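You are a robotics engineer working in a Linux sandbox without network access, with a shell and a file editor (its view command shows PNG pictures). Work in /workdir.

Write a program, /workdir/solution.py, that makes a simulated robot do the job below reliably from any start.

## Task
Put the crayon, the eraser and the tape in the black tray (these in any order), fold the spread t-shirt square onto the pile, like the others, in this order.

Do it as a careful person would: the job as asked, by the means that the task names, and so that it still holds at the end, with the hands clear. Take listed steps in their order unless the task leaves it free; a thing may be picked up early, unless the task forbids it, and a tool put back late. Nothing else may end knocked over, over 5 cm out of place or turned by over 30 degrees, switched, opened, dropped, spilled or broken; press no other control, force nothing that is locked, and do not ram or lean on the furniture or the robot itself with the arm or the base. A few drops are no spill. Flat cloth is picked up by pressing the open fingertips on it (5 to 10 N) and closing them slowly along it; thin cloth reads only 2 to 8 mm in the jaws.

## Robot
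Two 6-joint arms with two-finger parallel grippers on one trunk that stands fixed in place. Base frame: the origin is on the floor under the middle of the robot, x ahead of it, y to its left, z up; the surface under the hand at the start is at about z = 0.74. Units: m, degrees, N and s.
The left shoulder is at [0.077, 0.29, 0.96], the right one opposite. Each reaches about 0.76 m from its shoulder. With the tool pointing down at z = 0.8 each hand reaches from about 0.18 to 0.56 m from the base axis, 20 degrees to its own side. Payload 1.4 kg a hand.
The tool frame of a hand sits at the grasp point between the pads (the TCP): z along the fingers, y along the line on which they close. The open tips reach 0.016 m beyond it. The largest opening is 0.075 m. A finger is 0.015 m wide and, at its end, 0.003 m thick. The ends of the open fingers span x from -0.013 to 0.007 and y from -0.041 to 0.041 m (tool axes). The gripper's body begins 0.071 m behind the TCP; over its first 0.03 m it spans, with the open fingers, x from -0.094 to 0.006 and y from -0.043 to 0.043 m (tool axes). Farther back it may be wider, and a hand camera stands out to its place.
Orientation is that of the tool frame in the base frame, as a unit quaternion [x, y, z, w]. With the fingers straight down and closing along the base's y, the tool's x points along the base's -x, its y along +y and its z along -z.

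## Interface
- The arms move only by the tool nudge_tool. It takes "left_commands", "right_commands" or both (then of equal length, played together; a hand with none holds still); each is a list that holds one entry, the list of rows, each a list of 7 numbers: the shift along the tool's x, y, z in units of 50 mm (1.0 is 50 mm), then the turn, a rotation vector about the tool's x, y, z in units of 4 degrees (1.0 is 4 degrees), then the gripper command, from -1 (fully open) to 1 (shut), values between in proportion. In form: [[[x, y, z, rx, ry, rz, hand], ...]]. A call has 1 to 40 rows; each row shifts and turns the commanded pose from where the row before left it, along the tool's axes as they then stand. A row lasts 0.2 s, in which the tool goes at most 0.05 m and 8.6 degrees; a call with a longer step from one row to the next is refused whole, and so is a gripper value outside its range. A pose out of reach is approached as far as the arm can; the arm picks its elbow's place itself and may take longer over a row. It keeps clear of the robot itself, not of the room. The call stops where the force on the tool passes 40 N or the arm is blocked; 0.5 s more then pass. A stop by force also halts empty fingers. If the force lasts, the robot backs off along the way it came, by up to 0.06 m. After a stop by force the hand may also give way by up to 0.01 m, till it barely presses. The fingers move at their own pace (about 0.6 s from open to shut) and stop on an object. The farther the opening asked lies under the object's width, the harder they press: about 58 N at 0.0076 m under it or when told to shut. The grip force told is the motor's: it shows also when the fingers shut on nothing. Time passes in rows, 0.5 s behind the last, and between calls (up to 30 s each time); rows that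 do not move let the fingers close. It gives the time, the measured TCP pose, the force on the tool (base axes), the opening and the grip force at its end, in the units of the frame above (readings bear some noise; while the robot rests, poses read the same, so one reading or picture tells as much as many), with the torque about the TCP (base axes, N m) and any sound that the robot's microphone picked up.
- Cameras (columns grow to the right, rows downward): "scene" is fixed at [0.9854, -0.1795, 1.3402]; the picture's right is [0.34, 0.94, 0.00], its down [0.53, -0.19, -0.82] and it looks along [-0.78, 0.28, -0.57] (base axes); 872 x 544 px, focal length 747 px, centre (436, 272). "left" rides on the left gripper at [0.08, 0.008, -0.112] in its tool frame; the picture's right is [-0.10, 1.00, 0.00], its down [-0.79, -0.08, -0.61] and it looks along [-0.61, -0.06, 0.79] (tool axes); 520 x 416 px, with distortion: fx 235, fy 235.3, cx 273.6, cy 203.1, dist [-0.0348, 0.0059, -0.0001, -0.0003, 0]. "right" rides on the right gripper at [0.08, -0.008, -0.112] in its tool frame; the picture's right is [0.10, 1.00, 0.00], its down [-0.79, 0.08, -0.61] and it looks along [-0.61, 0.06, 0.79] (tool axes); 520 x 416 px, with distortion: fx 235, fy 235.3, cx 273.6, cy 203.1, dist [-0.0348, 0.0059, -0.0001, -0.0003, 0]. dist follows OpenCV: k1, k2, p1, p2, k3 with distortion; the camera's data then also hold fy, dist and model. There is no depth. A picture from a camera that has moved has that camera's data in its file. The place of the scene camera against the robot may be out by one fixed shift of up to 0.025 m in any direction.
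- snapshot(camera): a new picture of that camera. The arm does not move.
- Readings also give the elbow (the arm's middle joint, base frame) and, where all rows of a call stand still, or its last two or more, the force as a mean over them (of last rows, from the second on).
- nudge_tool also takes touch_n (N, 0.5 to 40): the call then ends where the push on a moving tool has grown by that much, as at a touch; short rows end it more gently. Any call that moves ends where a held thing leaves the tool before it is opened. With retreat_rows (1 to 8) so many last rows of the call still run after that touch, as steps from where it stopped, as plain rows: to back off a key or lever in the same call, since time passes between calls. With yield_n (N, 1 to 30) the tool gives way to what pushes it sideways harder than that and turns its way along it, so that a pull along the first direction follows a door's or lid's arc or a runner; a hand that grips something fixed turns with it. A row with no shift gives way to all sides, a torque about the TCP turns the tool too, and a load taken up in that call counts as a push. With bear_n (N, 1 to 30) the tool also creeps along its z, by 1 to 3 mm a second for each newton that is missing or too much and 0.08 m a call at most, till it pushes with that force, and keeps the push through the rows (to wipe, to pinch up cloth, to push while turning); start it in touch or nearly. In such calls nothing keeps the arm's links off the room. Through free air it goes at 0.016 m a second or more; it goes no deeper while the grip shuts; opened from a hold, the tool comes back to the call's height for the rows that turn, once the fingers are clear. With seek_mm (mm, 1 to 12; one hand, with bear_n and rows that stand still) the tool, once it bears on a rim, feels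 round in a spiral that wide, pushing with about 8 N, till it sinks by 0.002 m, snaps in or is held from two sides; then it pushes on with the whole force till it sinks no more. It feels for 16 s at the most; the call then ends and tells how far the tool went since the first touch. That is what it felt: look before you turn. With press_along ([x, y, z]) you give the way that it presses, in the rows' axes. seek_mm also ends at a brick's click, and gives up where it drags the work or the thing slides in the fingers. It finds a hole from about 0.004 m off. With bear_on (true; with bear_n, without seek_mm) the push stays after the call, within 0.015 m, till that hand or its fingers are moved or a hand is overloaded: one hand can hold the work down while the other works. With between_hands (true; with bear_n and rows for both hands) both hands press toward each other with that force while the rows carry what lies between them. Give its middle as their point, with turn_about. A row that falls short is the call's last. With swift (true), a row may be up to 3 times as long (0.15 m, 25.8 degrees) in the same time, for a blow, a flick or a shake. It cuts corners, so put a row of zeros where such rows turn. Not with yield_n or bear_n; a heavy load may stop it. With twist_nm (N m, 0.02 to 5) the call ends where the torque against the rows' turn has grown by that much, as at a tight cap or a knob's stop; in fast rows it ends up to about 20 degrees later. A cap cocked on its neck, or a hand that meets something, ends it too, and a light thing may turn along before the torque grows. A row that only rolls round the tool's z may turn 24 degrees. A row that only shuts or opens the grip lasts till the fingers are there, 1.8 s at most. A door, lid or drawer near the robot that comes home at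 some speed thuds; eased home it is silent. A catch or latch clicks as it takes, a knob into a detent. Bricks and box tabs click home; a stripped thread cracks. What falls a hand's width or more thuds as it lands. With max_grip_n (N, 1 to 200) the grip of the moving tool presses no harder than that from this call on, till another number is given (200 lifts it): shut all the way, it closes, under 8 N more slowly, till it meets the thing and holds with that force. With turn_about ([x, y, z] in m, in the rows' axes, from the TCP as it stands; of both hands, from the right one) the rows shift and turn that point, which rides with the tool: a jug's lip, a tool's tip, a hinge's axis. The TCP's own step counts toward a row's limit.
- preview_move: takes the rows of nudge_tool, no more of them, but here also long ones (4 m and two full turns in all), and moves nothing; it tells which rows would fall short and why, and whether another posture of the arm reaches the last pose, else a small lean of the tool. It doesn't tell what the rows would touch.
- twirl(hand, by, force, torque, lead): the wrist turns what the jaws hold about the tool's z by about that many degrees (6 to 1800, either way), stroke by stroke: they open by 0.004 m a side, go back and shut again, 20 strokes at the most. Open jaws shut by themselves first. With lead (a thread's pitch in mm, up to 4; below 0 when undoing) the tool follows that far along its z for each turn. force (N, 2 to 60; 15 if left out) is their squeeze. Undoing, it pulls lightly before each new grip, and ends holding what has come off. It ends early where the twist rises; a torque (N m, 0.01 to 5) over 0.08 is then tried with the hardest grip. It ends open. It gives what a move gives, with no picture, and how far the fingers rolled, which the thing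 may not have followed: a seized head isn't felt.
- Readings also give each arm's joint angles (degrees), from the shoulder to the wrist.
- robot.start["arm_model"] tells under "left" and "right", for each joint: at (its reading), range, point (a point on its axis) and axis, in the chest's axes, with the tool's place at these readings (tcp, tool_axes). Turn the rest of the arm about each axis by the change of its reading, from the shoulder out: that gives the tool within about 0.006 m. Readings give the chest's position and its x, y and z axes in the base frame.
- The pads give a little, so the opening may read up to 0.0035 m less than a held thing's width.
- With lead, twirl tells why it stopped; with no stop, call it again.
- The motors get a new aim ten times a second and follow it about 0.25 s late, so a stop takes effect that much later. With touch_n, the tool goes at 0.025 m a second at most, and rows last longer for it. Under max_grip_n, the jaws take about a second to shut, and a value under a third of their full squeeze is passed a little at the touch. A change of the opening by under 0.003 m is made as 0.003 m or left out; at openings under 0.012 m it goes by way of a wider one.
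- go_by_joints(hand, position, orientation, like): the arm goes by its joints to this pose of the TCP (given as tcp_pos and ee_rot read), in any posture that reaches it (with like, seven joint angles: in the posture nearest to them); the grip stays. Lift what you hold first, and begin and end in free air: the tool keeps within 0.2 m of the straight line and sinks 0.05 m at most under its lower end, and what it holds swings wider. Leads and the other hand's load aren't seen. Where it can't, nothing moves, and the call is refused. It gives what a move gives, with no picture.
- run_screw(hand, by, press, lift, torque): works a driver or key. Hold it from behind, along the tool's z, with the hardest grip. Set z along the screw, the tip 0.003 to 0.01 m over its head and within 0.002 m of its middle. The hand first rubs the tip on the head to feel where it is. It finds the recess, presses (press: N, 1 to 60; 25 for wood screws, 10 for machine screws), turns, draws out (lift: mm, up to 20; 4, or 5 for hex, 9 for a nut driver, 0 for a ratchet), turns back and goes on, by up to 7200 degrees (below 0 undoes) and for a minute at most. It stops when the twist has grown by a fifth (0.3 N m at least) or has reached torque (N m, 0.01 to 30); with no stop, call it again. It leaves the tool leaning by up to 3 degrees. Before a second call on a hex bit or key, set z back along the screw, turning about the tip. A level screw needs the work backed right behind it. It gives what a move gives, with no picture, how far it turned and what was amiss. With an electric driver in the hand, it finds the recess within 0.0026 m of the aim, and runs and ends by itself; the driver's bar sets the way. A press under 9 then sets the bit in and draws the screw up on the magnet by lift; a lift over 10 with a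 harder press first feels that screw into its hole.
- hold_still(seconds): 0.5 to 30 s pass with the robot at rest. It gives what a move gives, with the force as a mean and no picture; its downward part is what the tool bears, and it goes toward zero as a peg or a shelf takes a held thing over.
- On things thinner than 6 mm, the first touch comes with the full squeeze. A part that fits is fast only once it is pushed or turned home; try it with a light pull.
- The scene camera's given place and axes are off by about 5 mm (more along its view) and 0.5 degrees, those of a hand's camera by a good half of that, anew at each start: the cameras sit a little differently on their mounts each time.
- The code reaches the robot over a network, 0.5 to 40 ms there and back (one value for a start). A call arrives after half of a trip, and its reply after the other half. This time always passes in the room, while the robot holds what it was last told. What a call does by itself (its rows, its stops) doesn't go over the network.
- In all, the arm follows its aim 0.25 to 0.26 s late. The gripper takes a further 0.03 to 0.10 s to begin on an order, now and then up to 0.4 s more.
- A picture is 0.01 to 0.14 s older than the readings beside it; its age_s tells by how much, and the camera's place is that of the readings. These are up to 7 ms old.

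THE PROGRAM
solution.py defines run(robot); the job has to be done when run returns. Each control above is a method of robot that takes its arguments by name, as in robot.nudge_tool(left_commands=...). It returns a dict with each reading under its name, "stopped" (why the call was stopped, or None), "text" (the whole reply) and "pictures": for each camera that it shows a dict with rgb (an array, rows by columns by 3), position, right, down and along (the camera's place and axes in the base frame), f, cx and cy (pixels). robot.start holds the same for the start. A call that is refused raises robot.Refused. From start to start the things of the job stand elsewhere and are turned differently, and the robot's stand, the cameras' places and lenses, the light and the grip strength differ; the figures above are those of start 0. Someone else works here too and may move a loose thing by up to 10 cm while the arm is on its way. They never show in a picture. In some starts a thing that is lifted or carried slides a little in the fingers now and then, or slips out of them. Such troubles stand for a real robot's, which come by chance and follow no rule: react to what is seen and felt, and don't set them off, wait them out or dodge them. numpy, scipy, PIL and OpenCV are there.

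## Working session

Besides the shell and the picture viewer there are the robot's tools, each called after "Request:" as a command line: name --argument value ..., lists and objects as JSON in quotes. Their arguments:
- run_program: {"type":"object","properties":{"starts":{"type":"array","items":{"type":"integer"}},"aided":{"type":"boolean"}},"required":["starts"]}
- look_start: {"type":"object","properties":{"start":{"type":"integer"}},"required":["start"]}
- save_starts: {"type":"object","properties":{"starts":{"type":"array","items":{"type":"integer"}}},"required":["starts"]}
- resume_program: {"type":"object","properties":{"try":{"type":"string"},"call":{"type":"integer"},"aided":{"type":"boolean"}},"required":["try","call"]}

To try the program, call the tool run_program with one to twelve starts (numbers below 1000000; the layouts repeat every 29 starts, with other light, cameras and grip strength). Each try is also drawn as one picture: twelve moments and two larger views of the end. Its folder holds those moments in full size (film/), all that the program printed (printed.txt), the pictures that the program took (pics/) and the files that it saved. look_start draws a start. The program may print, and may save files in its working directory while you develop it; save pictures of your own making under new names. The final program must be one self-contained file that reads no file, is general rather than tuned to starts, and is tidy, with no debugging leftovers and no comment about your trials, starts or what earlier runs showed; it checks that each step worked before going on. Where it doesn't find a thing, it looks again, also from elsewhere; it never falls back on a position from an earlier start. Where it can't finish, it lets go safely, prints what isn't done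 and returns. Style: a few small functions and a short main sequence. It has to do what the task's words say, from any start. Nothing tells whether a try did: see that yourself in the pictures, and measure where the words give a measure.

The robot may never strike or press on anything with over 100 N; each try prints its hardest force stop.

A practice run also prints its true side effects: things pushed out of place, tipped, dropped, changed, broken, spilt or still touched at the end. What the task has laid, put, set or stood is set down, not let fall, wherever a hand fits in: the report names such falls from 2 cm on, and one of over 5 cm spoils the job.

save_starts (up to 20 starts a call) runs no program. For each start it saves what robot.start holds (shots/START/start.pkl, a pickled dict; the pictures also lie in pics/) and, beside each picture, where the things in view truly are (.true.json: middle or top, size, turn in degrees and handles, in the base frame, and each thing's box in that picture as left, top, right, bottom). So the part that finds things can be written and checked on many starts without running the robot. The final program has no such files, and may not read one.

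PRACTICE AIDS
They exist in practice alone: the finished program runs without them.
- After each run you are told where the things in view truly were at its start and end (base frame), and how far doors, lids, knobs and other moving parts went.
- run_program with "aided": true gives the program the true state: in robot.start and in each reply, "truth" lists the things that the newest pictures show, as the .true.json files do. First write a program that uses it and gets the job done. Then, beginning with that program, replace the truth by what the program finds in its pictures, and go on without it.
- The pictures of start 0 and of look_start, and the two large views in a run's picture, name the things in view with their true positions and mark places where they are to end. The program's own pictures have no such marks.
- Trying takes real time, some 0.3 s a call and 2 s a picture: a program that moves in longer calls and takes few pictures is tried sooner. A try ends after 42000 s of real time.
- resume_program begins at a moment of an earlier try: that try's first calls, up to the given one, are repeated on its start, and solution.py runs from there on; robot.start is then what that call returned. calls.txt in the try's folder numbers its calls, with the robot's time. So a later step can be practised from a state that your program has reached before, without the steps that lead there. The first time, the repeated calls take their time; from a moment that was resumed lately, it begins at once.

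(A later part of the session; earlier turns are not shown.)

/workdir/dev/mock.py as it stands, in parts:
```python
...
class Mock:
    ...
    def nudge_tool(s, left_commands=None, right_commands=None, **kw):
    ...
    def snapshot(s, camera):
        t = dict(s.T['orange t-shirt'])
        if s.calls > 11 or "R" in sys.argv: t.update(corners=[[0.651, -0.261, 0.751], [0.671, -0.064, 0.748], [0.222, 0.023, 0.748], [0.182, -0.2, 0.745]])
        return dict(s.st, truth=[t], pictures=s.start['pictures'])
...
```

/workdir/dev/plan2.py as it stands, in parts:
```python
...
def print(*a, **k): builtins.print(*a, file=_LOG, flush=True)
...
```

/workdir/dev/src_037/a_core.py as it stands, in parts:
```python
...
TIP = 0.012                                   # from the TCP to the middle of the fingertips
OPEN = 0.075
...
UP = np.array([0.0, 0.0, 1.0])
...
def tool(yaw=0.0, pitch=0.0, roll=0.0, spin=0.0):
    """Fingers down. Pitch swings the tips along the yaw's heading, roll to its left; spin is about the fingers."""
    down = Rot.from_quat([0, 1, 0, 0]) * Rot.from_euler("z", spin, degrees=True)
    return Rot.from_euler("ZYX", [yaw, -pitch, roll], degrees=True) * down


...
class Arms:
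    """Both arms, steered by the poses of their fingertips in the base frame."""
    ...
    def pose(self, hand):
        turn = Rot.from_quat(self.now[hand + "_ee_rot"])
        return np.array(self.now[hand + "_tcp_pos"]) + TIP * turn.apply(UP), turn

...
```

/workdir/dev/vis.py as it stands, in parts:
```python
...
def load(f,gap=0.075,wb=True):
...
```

View /workdir/dev/m1.png

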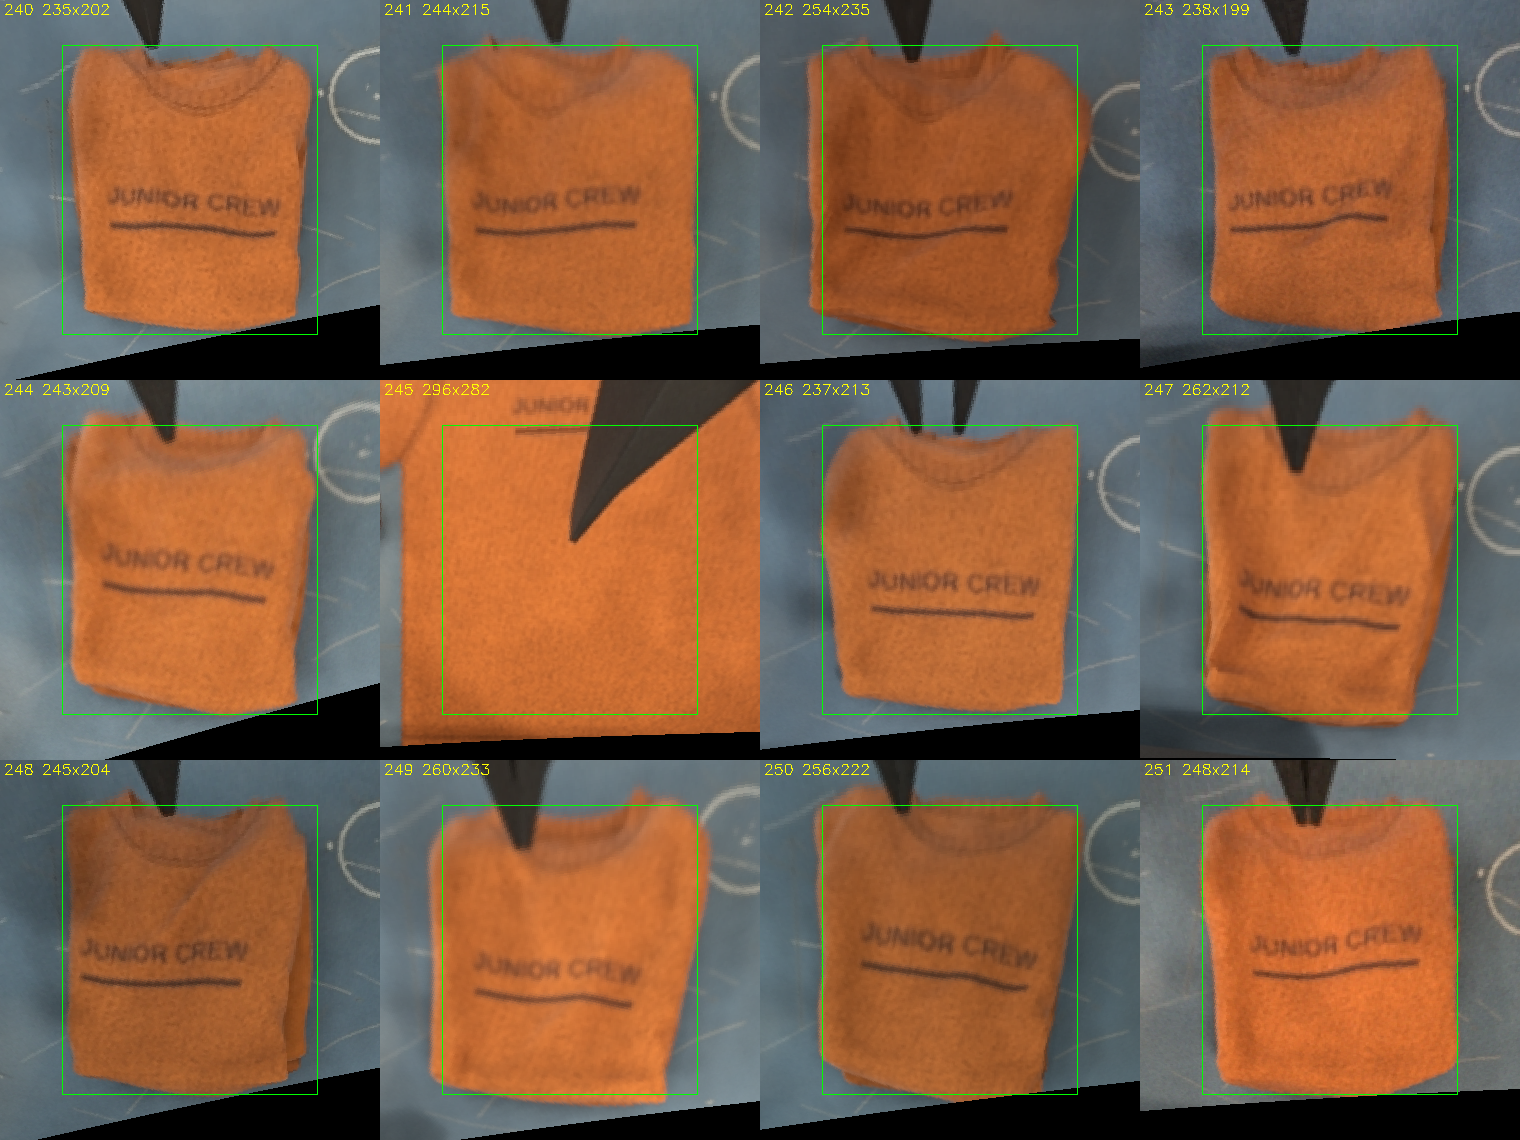

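View /workdir/dev/m2.png

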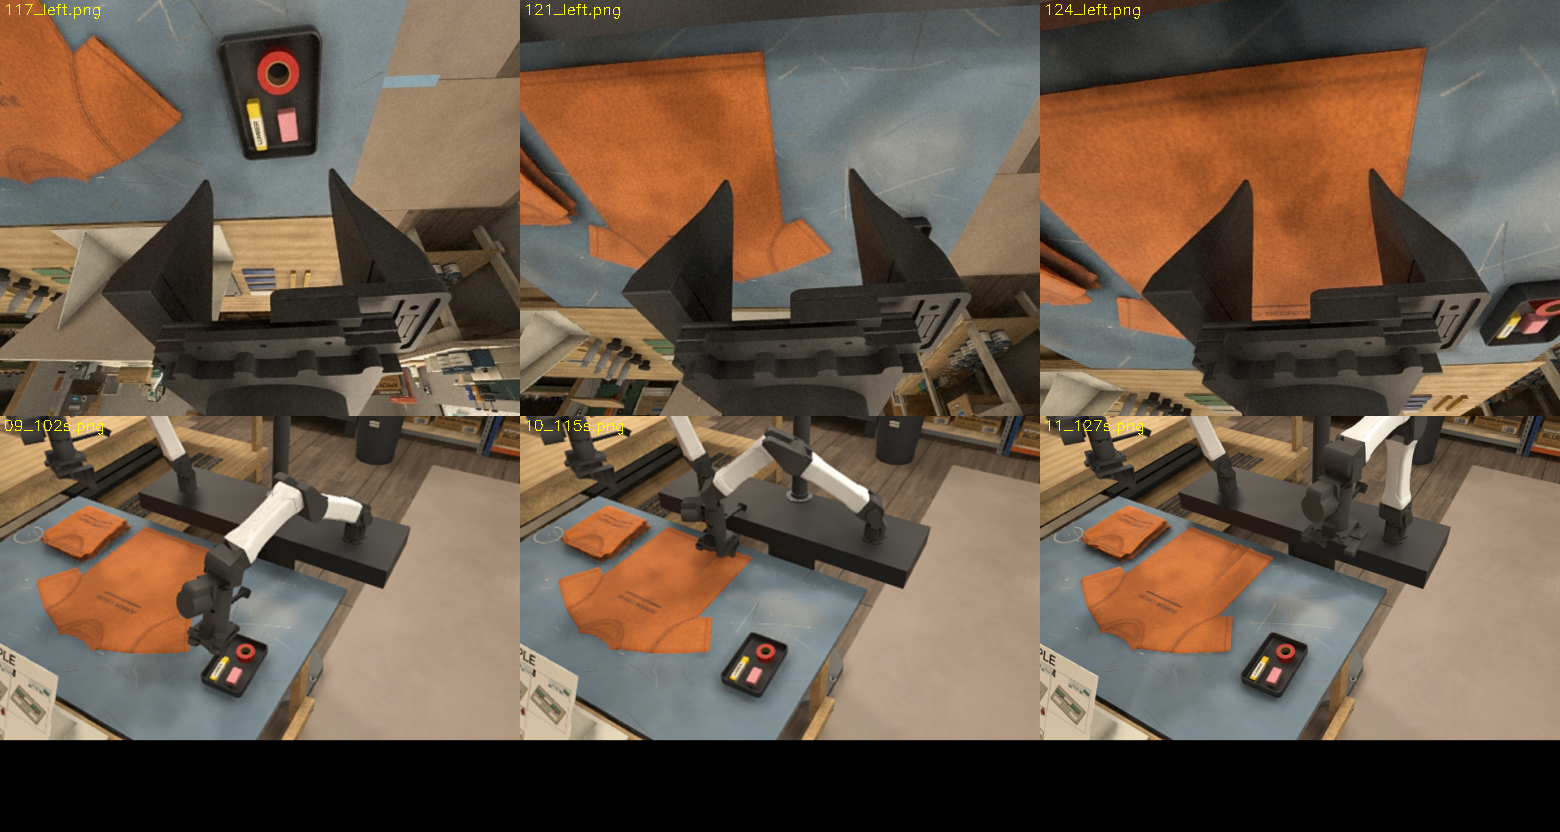

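```bash
cd /workdir; cat src/a_core.py; cat src/d_shirt.py
```

```text
"""Puts the crayon, the eraser and the tape in the black tray, then folds the t-shirt onto its pile."""
import re
from collections import namedtuple

import cv2
import numpy as np
from scipy.spatial.transform import Rotation as Rot

TABLE = 0.74
TIP = 0.012                                   # from the TCP to the middle of the fingertips
OPEN = 0.075
SHOULDER = {"left": np.array([0.06, 0.30]), "right": np.array([0.06, -0.30])}
BEAM = 0.145                                  # near the table, the hands have to stay ahead of the robot's beam
BOTH = tuple(SHOULDER)
UP = np.array([0.0, 0.0, 1.0])


class Failed(Exception):
    """A step could not be done."""


# ---------------------------------------------------------------- geometry

def heading(deg):
    return np.array([np.cos(np.radians(deg)), np.sin(np.radians(deg))])


def angle_of(v):
    return np.degrees(np.arctan2(v[1], v[0]))


def wrapped(deg, period=360):
    return (deg + period / 2) % period - period / 2


def turned(xy, deg):
    return np.asarray(xy) @ np.array([heading(deg), heading(deg + 90)])


def at(xy, z):
    return np.array([xy[0], xy[1], z])


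def tool(yaw=0.0, pitch=0.0, roll=0.0, spin=0.0):
    """Fingers down. Pitch swings the tips along the yaw's heading, roll to its left; spin is about the fingers."""
    down = Rot.from_quat([0, 1, 0, 0]) * Rot.from_euler("z", spin, degrees=True)
    return Rot.from_euler("ZYX", [yaw, -pitch, roll], degrees=True) * down


def reachable(hand, tip, turns):
    """For each tool orientation: can the arm put its fingertips at tip, with its joints clear of their ends?"""
    axes = turns.as_matrix().reshape(-1, 3, 3)
    x, z = axes[:, :, 0], axes[:, :, 2]
    wrist = tip - (0.1665 + TIP) * z - 0.044 * x
    out = wrist[:, :2] - SHOULDER[hand]
    radius = np.linalg.norm(out, axis=1)
    out = np.c_[out / radius[:, None], np.zeros(len(out))]
    pitch = np.arctan2((z * out).sum(1), z[:, 2]) % (2 * np.pi)
    r, h = radius - 0.02 - 0.074 * np.sin(pitch), wrist[:, 2] - 0.96 - 0.074 * np.cos(pitch)
    bend = np.arccos(np.clip((r * r + h * h - 0.264 ** 2 - 0.2523 ** 2) / (2 * 0.264 * 0.2523), -1, 1))
    upper = np.arctan2(r, h) - np.arctan2(0.2523 * np.sin(bend), 0.264 + 0.2523 * np.cos(bend))
    wrist_pitch = np.degrees(pitch - upper - bend) - 13.8
    level = np.cos(pitch)[:, None] * out - np.sin(pitch)[:, None] * UP
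    wrist_roll = np.degrees(np.arctan2((np.cross(level, x) * z).sum(1), (level * x).sum(1)))
    wrist_yaw = np.degrees(np.arcsin(np.clip((np.cross(UP, out) * z).sum(1), -1, 1)))
    return ((bend > np.radians(22)) & (bend < np.radians(155)) & (np.abs(wrist_pitch) < 84)
            & (np.abs(wrist_yaw) < 80) & (np.abs(wrist_roll) < 116))


def leaned(hand, tip, turn, most=90):
    """The orientation, leaned just as far as the arm needs, or None."""
    if reachable(hand, tip, turn)[0]:
        return turn
    steps = np.arange(-most, most + 1, 1 if most < 30 else 2)
    leans = np.array([[a, b, 0] for a in steps for b in steps])
    turns = Rot.from_rotvec(leans[np.argsort(np.linalg.norm(leans, axis=1))], degrees=True) * turn
    good = np.flatnonzero(reachable(hand, tip, turns))
    return turns[int(good[0])] if len(good) else None


def facing(hand, point, distance, yaw=0.0):
    """The most upright pose, jaws open and camera ahead of the beam, whose fingers point at the point from afar."""
    point = np.maximum(point, [BEAM + 0.1, -1, 0])
    for pitch in range(0, 70, 3):
        tip = point - distance * tool(yaw, pitch).apply(UP)
        if reachable(hand, tip, tool(yaw, pitch))[0]:
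            return tip, tool(yaw, pitch), OPEN
    return point + distance * UP, tool(yaw), OPEN


def way_round(hand, tip, start, goal):
    """The rotation vector between two orientations that keeps the camera from passing the wrist's blocked far side."""
    twist = (goal * start.inv()).as_rotvec()
    angle, halfway = np.linalg.norm(twist), Rot.from_rotvec(twist / 2) * start
    blocked = angle > np.radians(120) and halfway.apply([1, 0, 0])[:2] @ (tip[:2] - SHOULDER[hand]) > 0
    return twist * (1 - 2 * np.pi / angle) if blocked else twist


def straight_rows(starts, goals, step):
    """As few equal rows as keep every hand's steps short enough, each leaned into the arm's reach."""
    count = 1
    for most in (20,) * 4 + (0,) * 20:
        paths, worst = {}, 0
        for hand, (tip1, turn1, gap1) in goals.items():
            tip0, turn0, gap0 = starts[hand]
            twist = way_round(hand, (tip0 + tip1) / 2, turn0, turn1)
            rows = [starts[hand]]
            for t in np.arange(1, count + 1) / count:
                tip = tip0 + t * (tip1 - tip0)
                turn = Rot.from_rotvec(t * twist) * turn0
                turn = leaned(hand, tip, turn, most) or turn
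                worst = max(worst, np.linalg.norm(tip - rows[-1][0]) / step,
                            np.degrees((turn * rows[-1][1].inv()).magnitude()) / 8.3)
                rows.append((tip, turn, gap0 + t * (gap1 - gap0)))
            paths[hand] = rows[1:]
        if worst <= 1:
            return paths
        count = int(np.ceil(count * (worst if count == 1 else min(worst, 1.25))))


# ---------------------------------------------------------------- moving

class Arms:
    """Both arms, steered by the poses of their fingertips in the base frame."""

    def __init__(self, robot):
        self.robot, self.now = robot, robot.start
        self.aim = {hand: self.pose(hand) for hand in BOTH}
        self.gap = {hand: min(OPEN, self.opening(hand)) for hand in BOTH}
        self.gains = dict.fromkeys(BOTH, 1)
        self.gains = {hand: white_balance(self.look(hand)) for hand in BOTH}

    def pose(self, hand):
        turn = Rot.from_quat(self.now[hand + "_ee_rot"])
        return np.array(self.now[hand + "_tcp_pos"]) + TIP * turn.apply(UP), turn

    def tip(self, hand):
        return self.pose(hand)[0]

    def opening(self, hand):
        return self.now[hand + "_opening"]

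    def look(self, hand):
        """A smoothed and colour-balanced picture from the hand's camera, black where the hand hides the view."""
        self.now = self.robot.hold_still(seconds=0.5)
        picture = self.robot.snapshot(camera=hand)["pictures"][hand]
        return without_hand(balanced(picture, self.gains[hand]), *self.pose(hand), self.opening(hand))

    def play(self, paths, **options):
        """Runs up to 40 rows of (tip, turn, gap) for each hand. Tells how many of them ran, or None after a stop."""
        commands = {}
        for hand, path in paths.items():
            rows = []
            for tip, turn, gap in path[:40]:
                old_tip, old = self.aim[hand]
                shift = old.inv().apply(tip - old_tip - TIP * (turn.apply(UP) - old.apply(UP)))
                twist = (old.inv() * turn).as_rotvec(degrees=True)
                rows.append([*(shift / 0.05).tolist(), *(twist / 4).tolist(), round(1 - 2 * gap / OPEN, 4)])
                self.aim[hand], self.gap[hand] = (tip, turn), gap
            commands[hand + "_commands"] = [rows]
        self.now = self.robot.nudge_tool(**commands, **options)
        trace(self, paths, options)  # DEV
        short = re.search(r"out of reach[^\n]*?row (\d+)", self.now["text"])
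        for hand in paths:
            if short or self.now["stopped"]:
                self.aim[hand] = self.pose(hand)
            elif np.linalg.norm(self.tip(hand) - self.aim[hand][0]) > 0.005:
                self.aim[hand] = (self.tip(hand), self.aim[hand][1])
        return None if self.now["stopped"] else int(short.group(1)) if short else len(rows)

    def move(self, *keys, step=0.045, **options):
        """Goes straight from key to key, each a {hand: (tip, turn) or (tip, turn, gap)}. False after a stop."""
        for _ in range(4):
            last = {hand: (*self.aim[hand], self.gap[hand]) for hand in keys[0]}
            paths = {hand: [] for hand in last}
            for key in keys:
                goals = {hand: (np.array(tip), leaned(hand, np.array(tip), turn) or turn, (*gap, last[hand][2])[0])
                         for hand, (tip, turn, *gap) in key.items()}
                for hand, rows in straight_rows(last, goals, step).items():
                    paths[hand] += rows
                    last[hand] = rows[-1]
            done = self.play(paths, **options)
            if done is None:
                return False
            keys = [dict(zip(paths, rows)) for rows in zip(*paths.values())][done:]
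            if not keys:
                break
        return True

    def shift(self, hands, by, **options):
        return self.move({hand: (self.aim[hand][0] + by, self.aim[hand][1]) for hand in hands}, **options)

    def lower(self, hand, z):
        """Goes down to that height or onto what is there, and tells how far above it the tips are.

        The joints' friction can feel like a touch, so only a second stop at the same height counts.
        """
        goal = (at(self.aim[hand][0], z), self.aim[hand][1])
        stops = []
        while len(stops) < 5 and not self.move({hand: goal}, step=0.01, touch_n=8):
            stops.append(self.tip(hand)[2])
            if stops[-1] < z + 0.005 or len(stops) > 1 and stops[-2] - stops[-1] < 0.004:
                break
        return self.tip(hand)[2] - z

    def jaws(self, hands, gap, **options):
        self.play({hand: [(*self.aim[hand], gap)] for hand in hands}, **options)


# ---------------------------------------------------------------- the t-shirt

SHIRT = mirrored([(0, 0.182), (0.296, 0.182), (0.285, 0.222), (0.387, 0.275), (0.463, 0.151), (0.492, 0.069),
                  (0.505, 0.06), (0.484, 0.02)])                 # up from the hem, and to the left of the middle
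NECK = SHIRT[7] * [1, 0]
HEM_GRIP = np.array([0.025, 0.097])           # on the left fold line
SPAN = 0.427                                  # from there to the grip at the shoulder
WAIST = 0.238                                 # from the hem to the cross fold
INSET = 0.043                                 # from the strip's edges to the grips on that fold
PINCH_ROLLS = (-36, 9)                        # leans that keep the wrists apart, left and right
CARRY_ROLLS = (-42, 22)
SKEW = -6                                     # turns the line of these grips, so that the halves hang straight
PILE_SIZE = np.array([0.244, 0.215])
PILE_TOP = TABLE + 0.041
PILE_OUTLINE = mirrored([(-0.112, 0.094), (-0.02, 0.106), (0.08, 0.106), (0.104, 0.09)])
PILE = Shape([PILE_OUTLINE], PILE_TOP - 0.005, 0, 0.015, orange)
SIDE = {"left": 1, "right": -1}
# Paths of the hands: (to the left of their end point, above the table, left hand's roll) and (ahead, above the pile).
ZIGZAG = [(-0.04, 0.385, -50), (-0.05, 0.355, -50), (-0.12, 0.28, -50), (-0.181, 0.207, -60), (-0.156, 0.171, -50),
          (-0.095, 0.105, -45), (-0.055, 0.052, -30), (-0.033, 0.03, -30), (0, 0.019, -30)]
DRAPE = [(0.228, 0.283), (0.208, 0.228), (0.11, 0.13), (0.035, 0.05), (0, 0.02)]


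def flat(outline, height=0.004):
    return Shape([outline], TABLE + height, 0, 0.02, orange)


def home_in(arms, hand, name, shape, place, pose, window=None):
    """Hovers at pose(place) and corrects the place by the hand's camera till the two agree."""
    for _ in range(4):
        arms.move({hand: pose(place)})
        last, place = place, fit(arms.look(hand), shape, place.xy, 0.08, place.yaw + np.arange(-10, 11), window, 0.3)
        note("home in", name, last, place)  # DEV
        if place.score > 0.45 and np.linalg.norm(place.xy - last.xy) < 0.025:
            return place
    raise Failed(f"the {name} was not found")


def pinch(arms, hand, xy, turn, gap, thickness):
    """Presses the open fingertips on the cloth and closes them along it till they hold a fold that thick.

    Gives by how much the arm's readings overstate the fingertips' height.
    """
    for force in (6, 8, 10):
        arms.move({hand: (at(xy, TABLE + 0.03), turn, gap)}, {hand: (at(xy, TABLE + 0.003), turn)}, step=0.015)
        tip, turn = arms.aim[hand]
        arms.play({hand: [(tip, turn, gap)] * 4 + [(tip, turn, 0)]}, max_grip_n=40, bear_n=force,
                  press_along=turn.inv().apply(-UP).tolist())
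        if (thickness if force < 10 else 0.001) < arms.opening(hand) < 0.016:
            return arms.tip(hand)[2] - (TABLE + 0.007)
        gap = min(OPEN, gap + 0.01)
        arms.jaws([hand], gap)
    raise Failed("the t-shirt could not be pinched up")


def carry_cloth(arms, keys, step):
    if not arms.move(*keys, step=step) or min(arms.opening(hand) for hand in keys[0]) < 0.001:
        raise Failed("the t-shirt was lost on the way")


def let_go(arms, hands):
    arms.jaws(hands, min(OPEN, 0.025 + max(arms.opening(hand) for hand in hands)))
    arms.move({hand: (arms.aim[hand][0] - 0.04 * arms.aim[hand][1].apply(UP) + 0.03 * UP, arms.aim[hand][1])
               for hand in hands}, step=0.03)


def outreach(tip, yaw):
    """The right hand's pose, pitched forward as far as it needs, and high enough for its camera to clear the table."""
    for pitch in range(20, 72):
        turn = tool(yaw + 14, pitch)
        tip = at(tip, max(tip[2], TABLE + 0.032 - turn.apply([0.08, 0, -0.124])[2]))
        if reachable("right", tip - 0.005 * UP, turn)[0]:
            break
    return tip, turn


def grip_side(arms):
    """Pinches the hem and, once the shirt is drawn into reach, the shoulder. Gives where the hem's grip lay."""
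    shape = flat(SHIRT - HEM_GRIP)
    lookouts = np.array([(0.24, 0), (0.24, 0.15), (0.24, -0.12), (0.36, 0)])
    hem = search(arms, "left", "t-shirt", shape, range(-30, 31, 3), lookouts, 0.6, window=0.2, seen=0.4)
    hem = home_in(arms, "left", "hem", shape, hem,
                  lambda place: (np.maximum(at(place.xy, TABLE + 0.06), (BEAM + 0.11, -1, 0)), tool(place.yaw)), 0.13)
    offsets = {"left": pinch(arms, "left", hem.xy, tool(hem.yaw), 0.033, 0.002)}
    drawn = np.array([0.208, max(-0.125, hem.xy[1] + 0.3 * max(0, hem.xy[0] - 0.21)), TABLE + 0.048])
    carry_cloth(arms, [{"left": (drawn, tool(0, -12, -22))}], 0.03)
    held = arms.tip("left")[:2]
    truth(arms, 'pulled')  # DEV
    lookouts = held + turned(NECK - HEM_GRIP + [(0, 0), (0, -0.06), (0, 0.06)], hem.yaw)
    neck = search(arms, "right", "collar", flat(SHIRT - NECK), hem.yaw + np.arange(-16, 17, 2), lookouts, 0.6,
                  distance=0.06, radius=0.07, window=0.12, seen=0.4)
    xy = held + (SPAN - 0.008) * heading(angle_of(neck.xy + HEM_GRIP[1] * heading(neck.yaw + 90) - held))
    offsets["right"] = min(0.008, pinch(arms, "right", xy, outreach(at(xy, TABLE), hem.yaw)[1], 0.033, 0.002))
    note("offsets", offsets)  # DEV
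    return hem.xy, offsets


def fold_sides(arms, start, yaw, offsets):
    """Hangs the shirt from its left fold line and lays it down in a zigzag, so that both sides come to lie under."""
    keys = []
    for aside, height, roll in ZIGZAG:
        hem, rise = start + aside * heading(yaw + 90), min(1, height / 0.15)
        left = at(hem, TABLE + height + offsets["left"] - 0.012 * rise)
        right = at(hem + SPAN * heading(yaw), TABLE + height + offsets["right"] * (1 + 0.7 * rise) - 0.009 * rise)
        keys.append({"left": (left, tool(yaw, -12, roll)), "right": outreach(right, yaw)})
    for part, step in ((keys[:1], 0.035), (keys[1:4], 0.03), (keys[4:], 0.03)):
        carry_cloth(arms, part, step)
    let_go(arms, BOTH)


def measure_pile(arms, pile):
    """Corrects the pile's place by a close look at its two right corners."""
    def over(place):
        return np.maximum(at(place.xy, PILE_TOP + 0.03), (BEAM + 0.13, -1, 0)), tool(-90), OPEN

    spots, found = np.array([(0.085, -0.12), (-0.06, -0.12)]), []
    for spot in spots:
        shape = PILE._replace(outlines=[PILE_OUTLINE - spot])
        seen = home_in(arms, "right", "pile", shape, pile._replace(xy=pile.xy + turned(spot, pile.yaw)), over, 0.08)
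        pile = seen._replace(xy=seen.xy - turned(spot, seen.yaw))
        found.append(seen.xy)
    yaw = angle_of(found[0] - found[1])
    note("measured", found, yaw)  # DEV
    return Place(np.mean(found - turned(spots, yaw), axis=0), yaw, pile.score)


def survey_pile(arms, pile):
    """The finished pile's place, seen from above. It scores 1 if all its cloth is one rectangle of the right size."""
    arms.move({"right": (at(pile.xy - (0.08, 0), 1.02), tool(0, 8), 0)})
    axis = np.arange(-0.25, 0.25, CELL)
    rgb = top_view(arms.look("right"), pile.xy, 0, axis, axis, PILE_TOP + 0.012)
    outlines = cv2.findContours(orange(rgb).astype("u1"), cv2.RETR_EXTERNAL, cv2.CHAIN_APPROX_SIMPLE)[0]
    if not outlines:
        raise Failed("the pile was not found")
    cloth = cv2.convexHull(max(outlines, key=cv2.contourArea))
    middle, sides, _ = cv2.minAreaRect(cloth)
    size = np.sort(sides)[::-1] * CELL
    neat = np.abs(size - PILE_SIZE).max() < 0.035 and cv2.contourArea(cloth) > 0.8 * np.prod(sides)
    note("survey", pile.xy + axis[0] + CELL * np.flip(middle), size, cv2.contourArea(cloth) / np.prod(sides))  # DEV
    return Place(pile.xy + axis[0] + CELL * np.flip(middle), 0, float(neat))


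def slide_pile(arms, pile, goal, locate, added=0.0):
    """Slides the pile sideways with the right hand's fingertips just off the table, and locates it anew.

    Added is what the new shirt adds to the pile's size.
    """
    def behind(xy, gap, z):
        xy = xy - (0, way * (PILE_SIZE[1] / 2 + gap))
        outward = angle_of(xy - SHOULDER["right"])
        return {"right": (at(xy, z), tool(np.clip(-92 * way, outward - 112, outward + 112), 4 * way), OPEN)}

    above = PILE_TOP + 2 * added + 0.05
    for gap in added + np.array([0.029, 0.034, 0.039, 0.044]):
        way = np.sign(goal[1] - pile.xy[1])
        arms.move({"right": (at(pile.xy, above), tool())}, behind(pile.xy, gap, above))
        arms.move(behind(pile.xy, gap, TABLE + 0.045), step=0.02)
        arms.lower("right", TABLE - 0.005)
        z = arms.tip("right")[2] + 0.009
        if z < TABLE + 0.032:
            low = min(z, TABLE + 0.015)
            arms.move(behind(pile.xy, gap, z), behind(pile.xy, 0, z), behind(goal, -0.002, low), step=0.02)
            pile = Place(arms.tip("right")[:2] + (0, way * PILE_SIZE[1] / 2), 0, 0)
        arms.move(behind(pile.xy, gap, z), behind(pile.xy, gap, above), {"right": (at(pile.xy, above), tool())})
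        truth(arms, 'slid')  # DEV
        pile = locate(arms, pile)
        if abs(goal[1] - pile.xy[1]) < 0.02 + 1.5 * added:
            return pile
    raise Failed("the pile could not be slid")


def fold_hands(middle, yaw, span, z, pitch, rolls=CARRY_ROLLS, skew=0):
    """Both hands on a fold line across the strip, their jaws closing along the strip."""
    return {hand: (at(middle + SIDE[hand] * span / 2 * heading(yaw + skew + 90), z), tool(yaw, pitch, roll, spin))
            for hand, roll, spin in zip(BOTH, rolls, (90, 84))}


def least_pitch(middle, yaw, span, z):
    for pitch in range(0, 85, 2):
        if all(reachable(hand, *pose)[0] for hand, pose in fold_hands(middle, yaw, span, z, pitch).items()):
            break
    return pitch


def grip_waist(arms, middle, yaw):
    """Pinches all layers of the strip near both of its edges. Gives the grips' middle and distance."""
    hover = fold_hands(middle, yaw, 0.145, TABLE + 0.06, 0, PINCH_ROLLS)
    arms.move({hand: (tip + 0.05 * UP, turn, OPEN) for hand, (tip, turn) in hover.items()}, hover)
    edges = []
    for hand in BOTH:
        near = middle + SIDE[hand] * 0.1 * heading(yaw + 90)
        edge = fit(arms.look(hand), flat(box(0.3, 0.1, (0, -0.05 * SIDE[hand])), 0.012), near, 0.04, [yaw], 0.05, 0.3)
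        note("edge", hand, near, edge)  # DEV
        if edge.score < 0.5:
            raise Failed("the t-shirt's sides did not fold under")
        edges.append((edge.xy - middle) @ heading(yaw + 90))
    middle, span = middle + np.mean(edges) * heading(yaw + 90), (edges[0] - edges[1]) / 2 + HEM_GRIP[1] - 2 * INSET
    for hand, (tip, turn) in fold_hands(middle, yaw, span, TABLE, 0, PINCH_ROLLS, SKEW).items():
        pinch(arms, hand, tip[:2], turn, 0.06, 0.004)
    return middle, span + 0.006


def fold_onto(arms, middle, yaw, span, pile):
    """Lifts the strip by its waist and drapes it over the pile from the far edge on, with the collar on top."""
    end = pile.xy - (PILE_SIZE[0] / 2 - 0.018) * heading(pile.yaw)
    last = np.clip((end[0] - 0.232) * 700, 0, 35)             # the hands' last pitch, as far as the beam allows
    end[0] = max(end[0] - 0.012 * np.sin(np.radians(last)), BEAM + 0.08)
    z = PILE_TOP + DRAPE[0][1]
    first = least_pitch(end + DRAPE[0][0] * heading(pile.yaw), pile.yaw, span, z)
    keys = [fold_hands(middle, yaw, span, TABLE + 0.05, 0, PINCH_ROLLS, SKEW),
            fold_hands(middle, yaw, span, z, max(25, least_pitch(middle, yaw, span, z)))]
    keys += [fold_hands(end + ahead * heading(pile.yaw), pile.yaw, span, PILE_TOP + height,
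                        np.interp(ahead, (0, DRAPE[1][0]), (last, first))) for ahead, height in DRAPE]
    for part, step in ((keys[:2], 0.035), (keys[2:3], 0.03), (keys[3:], 0.025)):
        carry_cloth(arms, part, step)
        truth(arms, 'drape')  # DEV
    arms.move({hand: (at(tip, arms.tip(hand)[2]), turn) for hand, (tip, turn) in keys[-1].items()})
    truth(arms, 'drape')  # DEV
    let_go(arms, BOTH)


def fold_shirt(arms):
    """Folds the sides under, slides the pile into both arms' reach, folds the shirt onto it and slides it back."""
    hem, offsets = grip_side(arms)
    start = np.array([max(0.215, hem[0] - 0.04), min(0.075, hem[1] + 0.2)])
    yaw = np.degrees(np.arcsin((0.03 - start[1]) / SPAN))
    fold_sides(arms, start, yaw, offsets)
    arms.move({"left": (at(start, 0.95), tool(), OPEN)})
    lookouts = hem + np.array([(0.06, -0.41), (0.1, -0.5), (0.1, -0.3)])
    home = measure_pile(arms, search(arms, "right", "pile", PILE, range(-30, 31, 3), lookouts, 0.5, seen=0.5))
    truth(arms, 'strip')  # DEV
    pile = slide_pile(arms, home, np.array([home.xy[0], -0.2 - PILE_SIZE[1] / 2]), measure_pile)
    truth(arms, 'pushed')  # DEV
    middle, span = grip_waist(arms, start + turned((WAIST - HEM_GRIP[0], -0.085), yaw), yaw)
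    fold_onto(arms, middle, yaw, span, pile._replace(yaw=np.clip(pile.yaw, -8, 8)))
    arms.move({"left": (at(start, 0.95), tool(), OPEN)})
    survey_pile(arms, pile); truth(arms, 'laid')  # DEV
    if not slide_pile(arms, pile, home.xy, survey_pile, added=0.02).score:
        raise Failed("it lies on the pile, but not square")
```

```bash
cd /workdir; sed -n 95,125p runs/040_start245/calls.txt | cut -c1-400; cat runs/040_start245/printed.txt; cat dev/mk.sh; cat src/y_dev.py; cat src/z_shirt.py; cat src/z_all.py
```

```text
95 104.0 s hold_still
96 104.0 s snapshot
97 105.2 s nudge_tool
98 106.2 s hold_still
99 106.2 s snapshot
100 108.9 s nudge_tool
101 109.9 s hold_still
102 109.9 s snapshot
103 112.0 s nudge_tool
104 113.0 s hold_still
105 113.0 s snapshot
106 115.2 s nudge_tool
107 116.5 s nudge_tool
108 117.4 s nudge_tool
109 118.8 s nudge_tool
110 119.5 s nudge_tool
111 120.2 s nudge_tool
112 121.5 s nudge_tool
113 122.2 s nudge_tool
114 123.1 s nudge_tool
115 124.0 s nudge_tool
116 127.5 s nudge_tool
Not done: folding the t-shirt neatly onto the pile (the t-shirt could not be pinched up)
#!/bin/bash
cd /workdir; cat src/a_core.py src/b_see.py src/c_items.py src/d_shirt.py src/y_dev.py src/z_$1.py > solution.py; python3 -m py_compile solution.py && echo built
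import time, builtins
np.set_printoptions(precision=4, suppress=True, linewidth=220, legacy='1.25')
_LOG = open('log.txt', 'w'); T0 = time.time()
def note(*a): builtins.print(*a, file=_LOG, flush=True)
def trace(arms, paths, options):
    n = arms.now
    text = ' | '.join(l for l in n['text'].split('\n') if not l.startswith(('t:', 'left_', 'right_', 'chest', 'left joints allow', 'right joints allow')))
    for h in paths:
        p, R = arms.pose(h); c, C = arms.aim[h]
        note(f" t={n['t']:.1f} {h[0]} n={len(paths[h])} tip={p} err={np.round((p-c)*1000,1)} F={n[h+'_ft_force']} op={n[h+'_opening']} gf={n[h+'_grip_force']} w={time.time()-T0:.0f}", ','.join(options))
    if text: note('   NOTE', text[:400])
def truth(arms, tag='', cam='scene'):
    r = arms.robot.snapshot(camera=cam)
    for t in r.get('truth', []):
        if t['name'] == 'orange t-shirt': note('   TRUTH', tag, 'shirt', {k: t[k] for k in ('corners', 'neck', 'top_z', 'own_corners') if k in t})
        elif 't-shirt' in t['name'] and t['centre'][2] > 0.76 and tag not in ('drape', 'pulled'): note('   TRUTH', tag, 'pile', t['centre'], t['yaw'])
# ---------------------------------------------------------------- the job

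PARKED = {"left": (np.array([0.33, 0.25, 0.97]), tool(), OPEN),
          "right": (np.array([0.33, -0.45, 0.97]), tool(-20), OPEN)}


def clear_hands(arms):
    """Lowers what the hands still hold, lets go of it and draws them up and back."""
    laden = [hand for hand in BOTH if arms.gap[hand] < arms.opening(hand) - 0.001]
    if laden:
        arms.move({hand: (at(arms.tip(hand), TABLE + 0.012), arms.aim[hand][1]) for hand in laden},
                  step=0.02, touch_n=12)
        let_go(arms, laden)
    for hand in ("right", "left"):
        arms.move({hand: (at(arms.tip(hand), PARKED[hand][0][2]), arms.aim[hand][1])}, {hand: PARKED[hand]})


def run(robot):
    arms = Arms(robot)
    steps = [
             (fold_shirt, "folding the t-shirt neatly onto the pile")]
    try:
        arms.move({"right": PARKED["right"]})
        while steps:
            steps[0][0](arms)
            steps.pop(0)
    except (Failed, robot.Refused) as trouble:
        print(f"Not done: {'; '.join(words for _, words in steps)} ({trouble})")
    clear_hands(arms)
    truth(arms, 'end')  # DEV
# ---------------------------------------------------------------- the job

PARKED = {"left": (np.array([0.33, 0.25, 0.97]), tool(), OPEN),
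          "right": (np.array([0.33, -0.45, 0.97]), tool(-20), OPEN)}


def clear_hands(arms):
    """Lowers what the hands still hold, lets go of it and draws them up and back."""
    laden = [hand for hand in BOTH if arms.gap[hand] < arms.opening(hand) - 0.001]
    if laden:
        arms.move({hand: (at(arms.tip(hand), TABLE + 0.012), arms.aim[hand][1]) for hand in laden},
                  step=0.02, touch_n=12)
        let_go(arms, laden)
    for hand in ("right", "left"):
        arms.move({hand: (at(arms.tip(hand), PARKED[hand][0][2]), arms.aim[hand][1])}, {hand: PARKED[hand]})


def run(robot):
    arms = Arms(robot)
    steps = [(fill_tray, "putting the crayon, the eraser and the tape in the tray"),
             (fold_shirt, "folding the t-shirt neatly onto the pile")]
    try:
        arms.move({"right": PARKED["right"]})
        while steps:
            steps[0][0](arms)
            steps.pop(0)
    except (Failed, robot.Refused) as trouble:
        print(f"Not done: {'; '.join(words for _, words in steps)} ({trouble})")
    clear_hands(arms)
    truth(arms, 'end')  # DEV
```

```bash
cd /workdir; cat src/z_exp.py | head -40; cat > src/z_exp.py <<'EOF'
def run(robot):
    print(robot.start["text"])
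    rows = [[0,0,0,0,0,0,round(1-2*0.033/OPEN,4)]]*4+[[0,0,0,0,0,0,1]]
    turn = Rot.from_quat(robot.start["left_ee_rot"])
    r = robot.nudge_tool(left_commands=[rows], max_grip_n=40, bear_n=6, press_along=turn.inv().apply(-UP).tolist())
    print('-----'); print(r["stopped"]); print(r["text"])
    robot.snapshot(camera="left"); robot.snapshot(camera="scene")
EOF
dev/mk.sh exp
```

```text
# ---------------------------------------------------------------- the job

PARKED = {"left": (np.array([0.33, 0.25, 0.97]), tool(), OPEN),
          "right": (np.array([0.33, -0.45, 0.97]), tool(-20), OPEN)}


def clear_hands(arms):
    """Lowers what the hands still hold, lets go of it and draws them up and back."""
    laden = [hand for hand in BOTH if arms.gap[hand] < arms.opening(hand) - 0.001]
    if laden:
        arms.move({hand: (at(arms.tip(hand), TABLE + 0.012), arms.aim[hand][1]) for hand in laden},
                  step=0.02, touch_n=12)
        let_go(arms, laden)
    for hand in ("right", "left"):
        arms.move({hand: (at(arms.tip(hand), PARKED[hand][0][2]), arms.aim[hand][1])}, {hand: PARKED[hand]})


def run(robot):
    arms = Arms(robot)
    steps = [(fill_tray, "putting the crayon, the eraser and the tape in the tray"),
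             ]
    try:
        arms.move({"right": PARKED["right"]})
        while steps:
            steps[0][0](arms)
            steps.pop(0)
    except (Failed, robot.Refused) as trouble:
        print(f"Not done: {'; '.join(words for _, words in steps)} ({trouble})")
    clear_hands(arms)
    truth(arms, 'end')  # DEV


_run = run
def run(robot):
    arms = Arms(robot)
    arms.move({"right": PARKED["right"]})
    tray, _ = find_tray(arms, LOOKOUTS)
    if np.linalg.norm(tray.xy - (0.6, 0.2)) < 9 and robot.start.get("truth"):
        for name, y in (("eraser", 0.17), ("tape", 0.3)):
            item = ITEMS[name]
built
```

Request:
resume_program --try "040_start245" --call 106

```text
start 245: the program ran to its end; ended at 117 s after 3 calls; force stops 0; side effects: crew tee is still touched; picture: runs/041_start245/film.png
truly, at the start (base frame, m): crayon middle [0.272, 0.054, 0.748], turned 82.0 degrees; black tray top [0.558, 0.191, 0.744], turned -87.0 degrees; eraser middle [0.425, 0.008, 0.748], turned -110.0 degrees; tape middle [0.441, 0.077, 0.749], turned -89.0 degrees; orange t-shirt middle [0.454, -0.22, 0.742], its own corners (two of the hem, then the upper outer ends) [[0.194, -0.038, 0.742], [0.194, -0.402, 0.743], [0.581, -0.495, 0.743], [0.581, 0.054, 0.743]], the middle of its top edge [0.678, -0.22, 0.742], 100% lying open
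truly, at the end (base frame, m): crayon middle [0.59, 0.165, 0.752], turned -175.0 degrees; black tray top [0.558, 0.191, 0.744], turned -87.0 degrees; eraser middle [0.591, 0.208, 0.752], turned 7.0 degrees; tape middle [0.517, 0.196, 0.753], turned -54.0 degrees; orange t-shirt middle [0.449, -0.216, 0.742], its own corners (two of the hem, then the upper outer ends) [[0.192, -0.05, 0.742], [0.185, -0.387, 0.742], [0.568, -0.492, 0.742], [0.577, 0.054, 0.742]], the middle of its top edge [0.674, -0.22, 0.742], 100% lying open; folded orange t-shirt middle [0.332, -0.536, 0.771], turned -89.0 degrees; folded orange t-shirt middle [0.329, -0.533, 0.75], turned -91.0 degrees
t: 115.2
left_tcp_pos: [0.2223, -0.1178, 0.7597]
left_ee_rot: [0.025, 1.0, 0.006, -0.002]
left_ft_force: [0.4, 2.8, 9.7]
left_wrist_torque: [0.08, 0.0, 0.02]
left_opening: 0.0455
left_grip_force: 0.9
left_joint angles: [63.9, 56.9, 0.0, 71.3, 52.5, 90.2, 61.0]
left_elbow: [0.1657, 0.0829, 1.104]
right_tcp_pos: [0.3319, -0.448, 0.9821]
right_ee_rot: [0.174, 0.985, -0.002, 0.003]
right_ft_force: [0.5, 0.1, 0.2]
right_wrist_torque: [-0.01, 0.02, 0.0]
right_opening: 0.075
right_grip_force: 0.0
right_joint angles: [-27.4, 17.5, 0.0, 83.8, 78.3, 90.2, -7.5]
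right_elbow: [0.1481, -0.3461, 1.212]
left joints allow a turn about the tool's z of: [90.0, -10.0]
chest position: [-0.0, -0.0, 0.9599]
chest axes: [[1.0, 0.0, 0.0], [0.0, 1.0, 0.0], [0.0, 0.0, 1.0]]
-----
None
t: 116.5
left_tcp_pos: [0.2218, -0.118, 0.7598]
left_ee_rot: [0.025, 1.0, 0.007, -0.003]
left_ft_force: [0.2, 2.6, 8.2]
left_mean force: [0.05, 2.53, 7.83]
left_wrist_torque: [0.03, -0.05, 0.0]
left_opening: 0.032
left_grip_force: 1.4
left_joint angles: [63.9, 57.0, 0.0, 71.0, 52.8, 90.0, 61.0]
left_elbow: [0.1657, 0.0829, 1.104]
left hand out of reach, approached as far as the arm can: row 4 (row 4: the arm would meet the robot's body; short by 0.0 m and 0.0 degrees)
right_tcp_pos: [0.3319, -0.448, 0.9821]
right_ee_rot: [0.174, 0.985, -0.002, 0.003]
right_ft_force: [0.9, -0.6, 0.2]
right_mean force: [-0.02, 0.1, -0.04]
right_wrist_torque: [-0.01, 0.0, 0.02]
right_opening: 0.075
right_grip_force: 0.2
right_joint angles: [-27.4, 17.5, 0.0, 83.8, 78.3, 90.2, -7.5]
right_elbow: [0.1481, -0.3461, 1.212]
left joints allow a turn about the tool's z of: [90.0, 0.0]
chest position: [-0.0, -0.0, 0.9599]
chest axes: [[1.0, 0.0, 0.0], [0.0, 1.0, 0.0], [0.0, 0.0, 1.0]]
```

```bash
cd /workdir; cat > src/z_exp.py <<'EOF'
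def run(robot):
    arms = Arms.__new__(Arms); arms.robot, arms.now = robot, robot.start
    old_tip, old = arms.pose("left")
    def ok(tip, turn):
        rows = []; a, A = old_tip, old
        for t, T in ((tip + 0.1 * UP + (0.05, 0, 0), turn), (tip, turn)):
            shift = A.inv().apply(t - a - TIP * (T.apply(UP) - A.apply(UP)))
            rows.append([*(shift / 0.05).tolist(), *((A.inv() * T).as_rotvec(degrees=True) / 4).tolist(), 0.1]); a, A = t, T
        r = robot.preview_move(left_commands=[rows])
        return r["text"]
    print(ok(np.array([0.222, -0.118, 0.735]), tool(0)))
    print(ok(np.array([0.26, -0.118, 0.735]), tool(0)))
    for yaw in (0, -15, 15):
      for pitch, roll in ((0, 0), (-8, 0), (0, -12), (-8, -12)):
        line = []
        for y in (-0.16, -0.12, -0.06, 0.0):
            lo, hi = 0.15, 0.27
            for _ in range(5):
                x = (lo + hi) / 2
                t = ok(np.array([x, y, 0.735]), tool(yaw, pitch, roll))
                if "short" in t: lo = x
                else: hi = x
            line.append(round(hi, 3))
        print(yaw, pitch, roll, line)
EOF
dev/mk.sh exp; python3 - <<'EOF'
import json,glob
seen={}
for f in sorted(glob.glob('/workdir/shots/*/pics/*scene*.true.json')):
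    n=int(f.split('/')[3]); d=json.load(open(f))
    if isinstance(d,dict): d=d.get('things',d.get('truth',d))
    for t in d:
        if t['name']=='orange t-shirt':
            seen.setdefault(n%29,[]).append((n,t.get('own_corners',[None])[:2]))
import numpy as np
for k in sorted(seen):
    n,c=seen[k][0]
    a,b=np.array(c[0][:2]),np.array(c[1][:2]); u=(a-b)/np.linalg.norm(a-b); v=np.array([u[1],-u[0]])
    g=(a+b)/2+0.097*u+0.025*v
    print(k,n,g.round(3),round(np.degrees(np.arctan2(v[1],v[0]))))
EOF
```

```text
built
0 0 [ 0.219 -0.073] 0
1 1 [ 0.219 -0.073] 0
2 2 [ 0.269 -0.073] 0
3 3 [0.269 0.027] 0
4 33 [ 0.269 -0.023] 0
5 34 [ 0.269 -0.023] 0
6 35 [ 0.219 -0.073] 0
7 36 [ 0.219 -0.123] 0
8 37 [ 0.319 -0.073] 0
9 38 [ 0.319 -0.123] 0
10 10 [ 0.319 -0.073] 0
11 11 [ 0.219 -0.023] 0
12 12 [ 0.269 -0.173] 0
13 13 [ 0.219 -0.123] 0
14 14 [ 0.269 -0.023] 0
15 15 [0.219 0.027] 0
16 16 [ 0.269 -0.123] 0
17 17 [ 0.219 -0.123] 0
18 18 [ 0.319 -0.073] 0
19 19 [ 0.269 -0.023] 0
20 20 [ 0.219 -0.023] 0
21 21 [ 0.269 -0.073] 0
22 22 [ 0.269 -0.173] 0
23 23 [ 0.219 -0.073] 0
24 24 [0.219 0.027] 0
25 25 [ 0.269 -0.073] 0
26 26 [0.219 0.027] 0
27 27 [ 0.319 -0.023] 0
28 28 [ 0.269 -0.123] 0
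```

Request:
resume_program --try "040_start245" --call 106

```text
start 245: the program ran to its end; ended at 116 s after 242 calls; force stops 0; side effects: crew tee is still touched; picture: runs/042_start245/film.png
truly, at the start (base frame, m): crayon middle [0.272, 0.054, 0.748], turned 82.0 degrees; black tray top [0.558, 0.191, 0.744], turned -87.0 degrees; eraser middle [0.425, 0.008, 0.748], turned -110.0 degrees; tape middle [0.441, 0.077, 0.749], turned -89.0 degrees; orange t-shirt middle [0.454, -0.22, 0.742], its own corners (two of the hem, then the upper outer ends) [[0.194, -0.038, 0.742], [0.194, -0.402, 0.743], [0.581, -0.495, 0.743], [0.581, 0.054, 0.743]], the middle of its top edge [0.678, -0.22, 0.742], 100% lying open
truly, at the end (base frame, m): crayon middle [0.59, 0.165, 0.752], turned -175.0 degrees; black tray top [0.558, 0.191, 0.744], turned -87.0 degrees; eraser middle [0.591, 0.208, 0.752], turned 7.0 degrees; tape middle [0.517, 0.196, 0.753], turned -54.0 degrees; orange t-shirt middle [0.45, -0.217, 0.742], its own corners (two of the hem, then the upper outer ends) [[0.192, -0.047, 0.742], [0.187, -0.39, 0.742], [0.571, -0.492, 0.742], [0.579, 0.054, 0.743]], the middle of its top edge [0.675, -0.221, 0.742], 100% lying open; folded orange t-shirt middle [0.332, -0.536, 0.771], turned -89.0 degrees; folded orange t-shirt middle [0.329, -0.533, 0.75], turned -91.0 degrees
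left hand would fall short: row 2 (row 2: the arm would meet the robot's body; short by 0.015 m and 0.0 degrees; no clear posture reaches the last pose from here; it does with the tool turned by [0.0, 15.0, 0.0] degrees about the base axes)
every row is in reach
0 0 0 [0.27, 0.259, 0.259, 0.263]
0 -8 0 [0.27, 0.233, 0.233, 0.236]
0 0 -12 [0.263, 0.263, 0.263, 0.263]
0 -8 -12 [0.236, 0.236, 0.236, 0.236]
-15 0 0 [0.27, 0.255, 0.255, 0.259]
-15 -8 0 [0.27, 0.27, 0.233, 0.233]
-15 0 -12 [0.251, 0.251, 0.251, 0.251]
-15 -8 -12 [0.27, 0.225, 0.225, 0.229]
15 0 0 [0.27, 0.255, 0.255, 0.259]
15 -8 0 [0.191, 0.229, 0.229, 0.233]
15 0 -12 [0.27, 0.27, 0.27, 0.27]
15 -8 -12 [0.244, 0.244, 0.244, 0.244]
```

```bash
cd /workdir; ls runs | sed 's/_.*//' | sort | uniq -c | tail -15; for d in runs/03[4-9]_start*; do f=$(find $d -name log.txt | head -1); [ -n "$f" ] && { echo -n "$d: "; grep -A2 "bear_n" $f | grep -m1 -A1 " left .*bear_n" | cut -c1-220 | tr '\n' ' '; echo; }; done | head -70
```

```text
      1 028
      1 029
      1 030
      1 031
      6 032
      1 033
     12 034
      2 035
      2 036
     12 037
     12 038
     12 039
     12 040
      1 041
      1 042
runs/035_start175: 
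runs/035_start177: 
runs/036_start1: 
runs/036_start3: 
```

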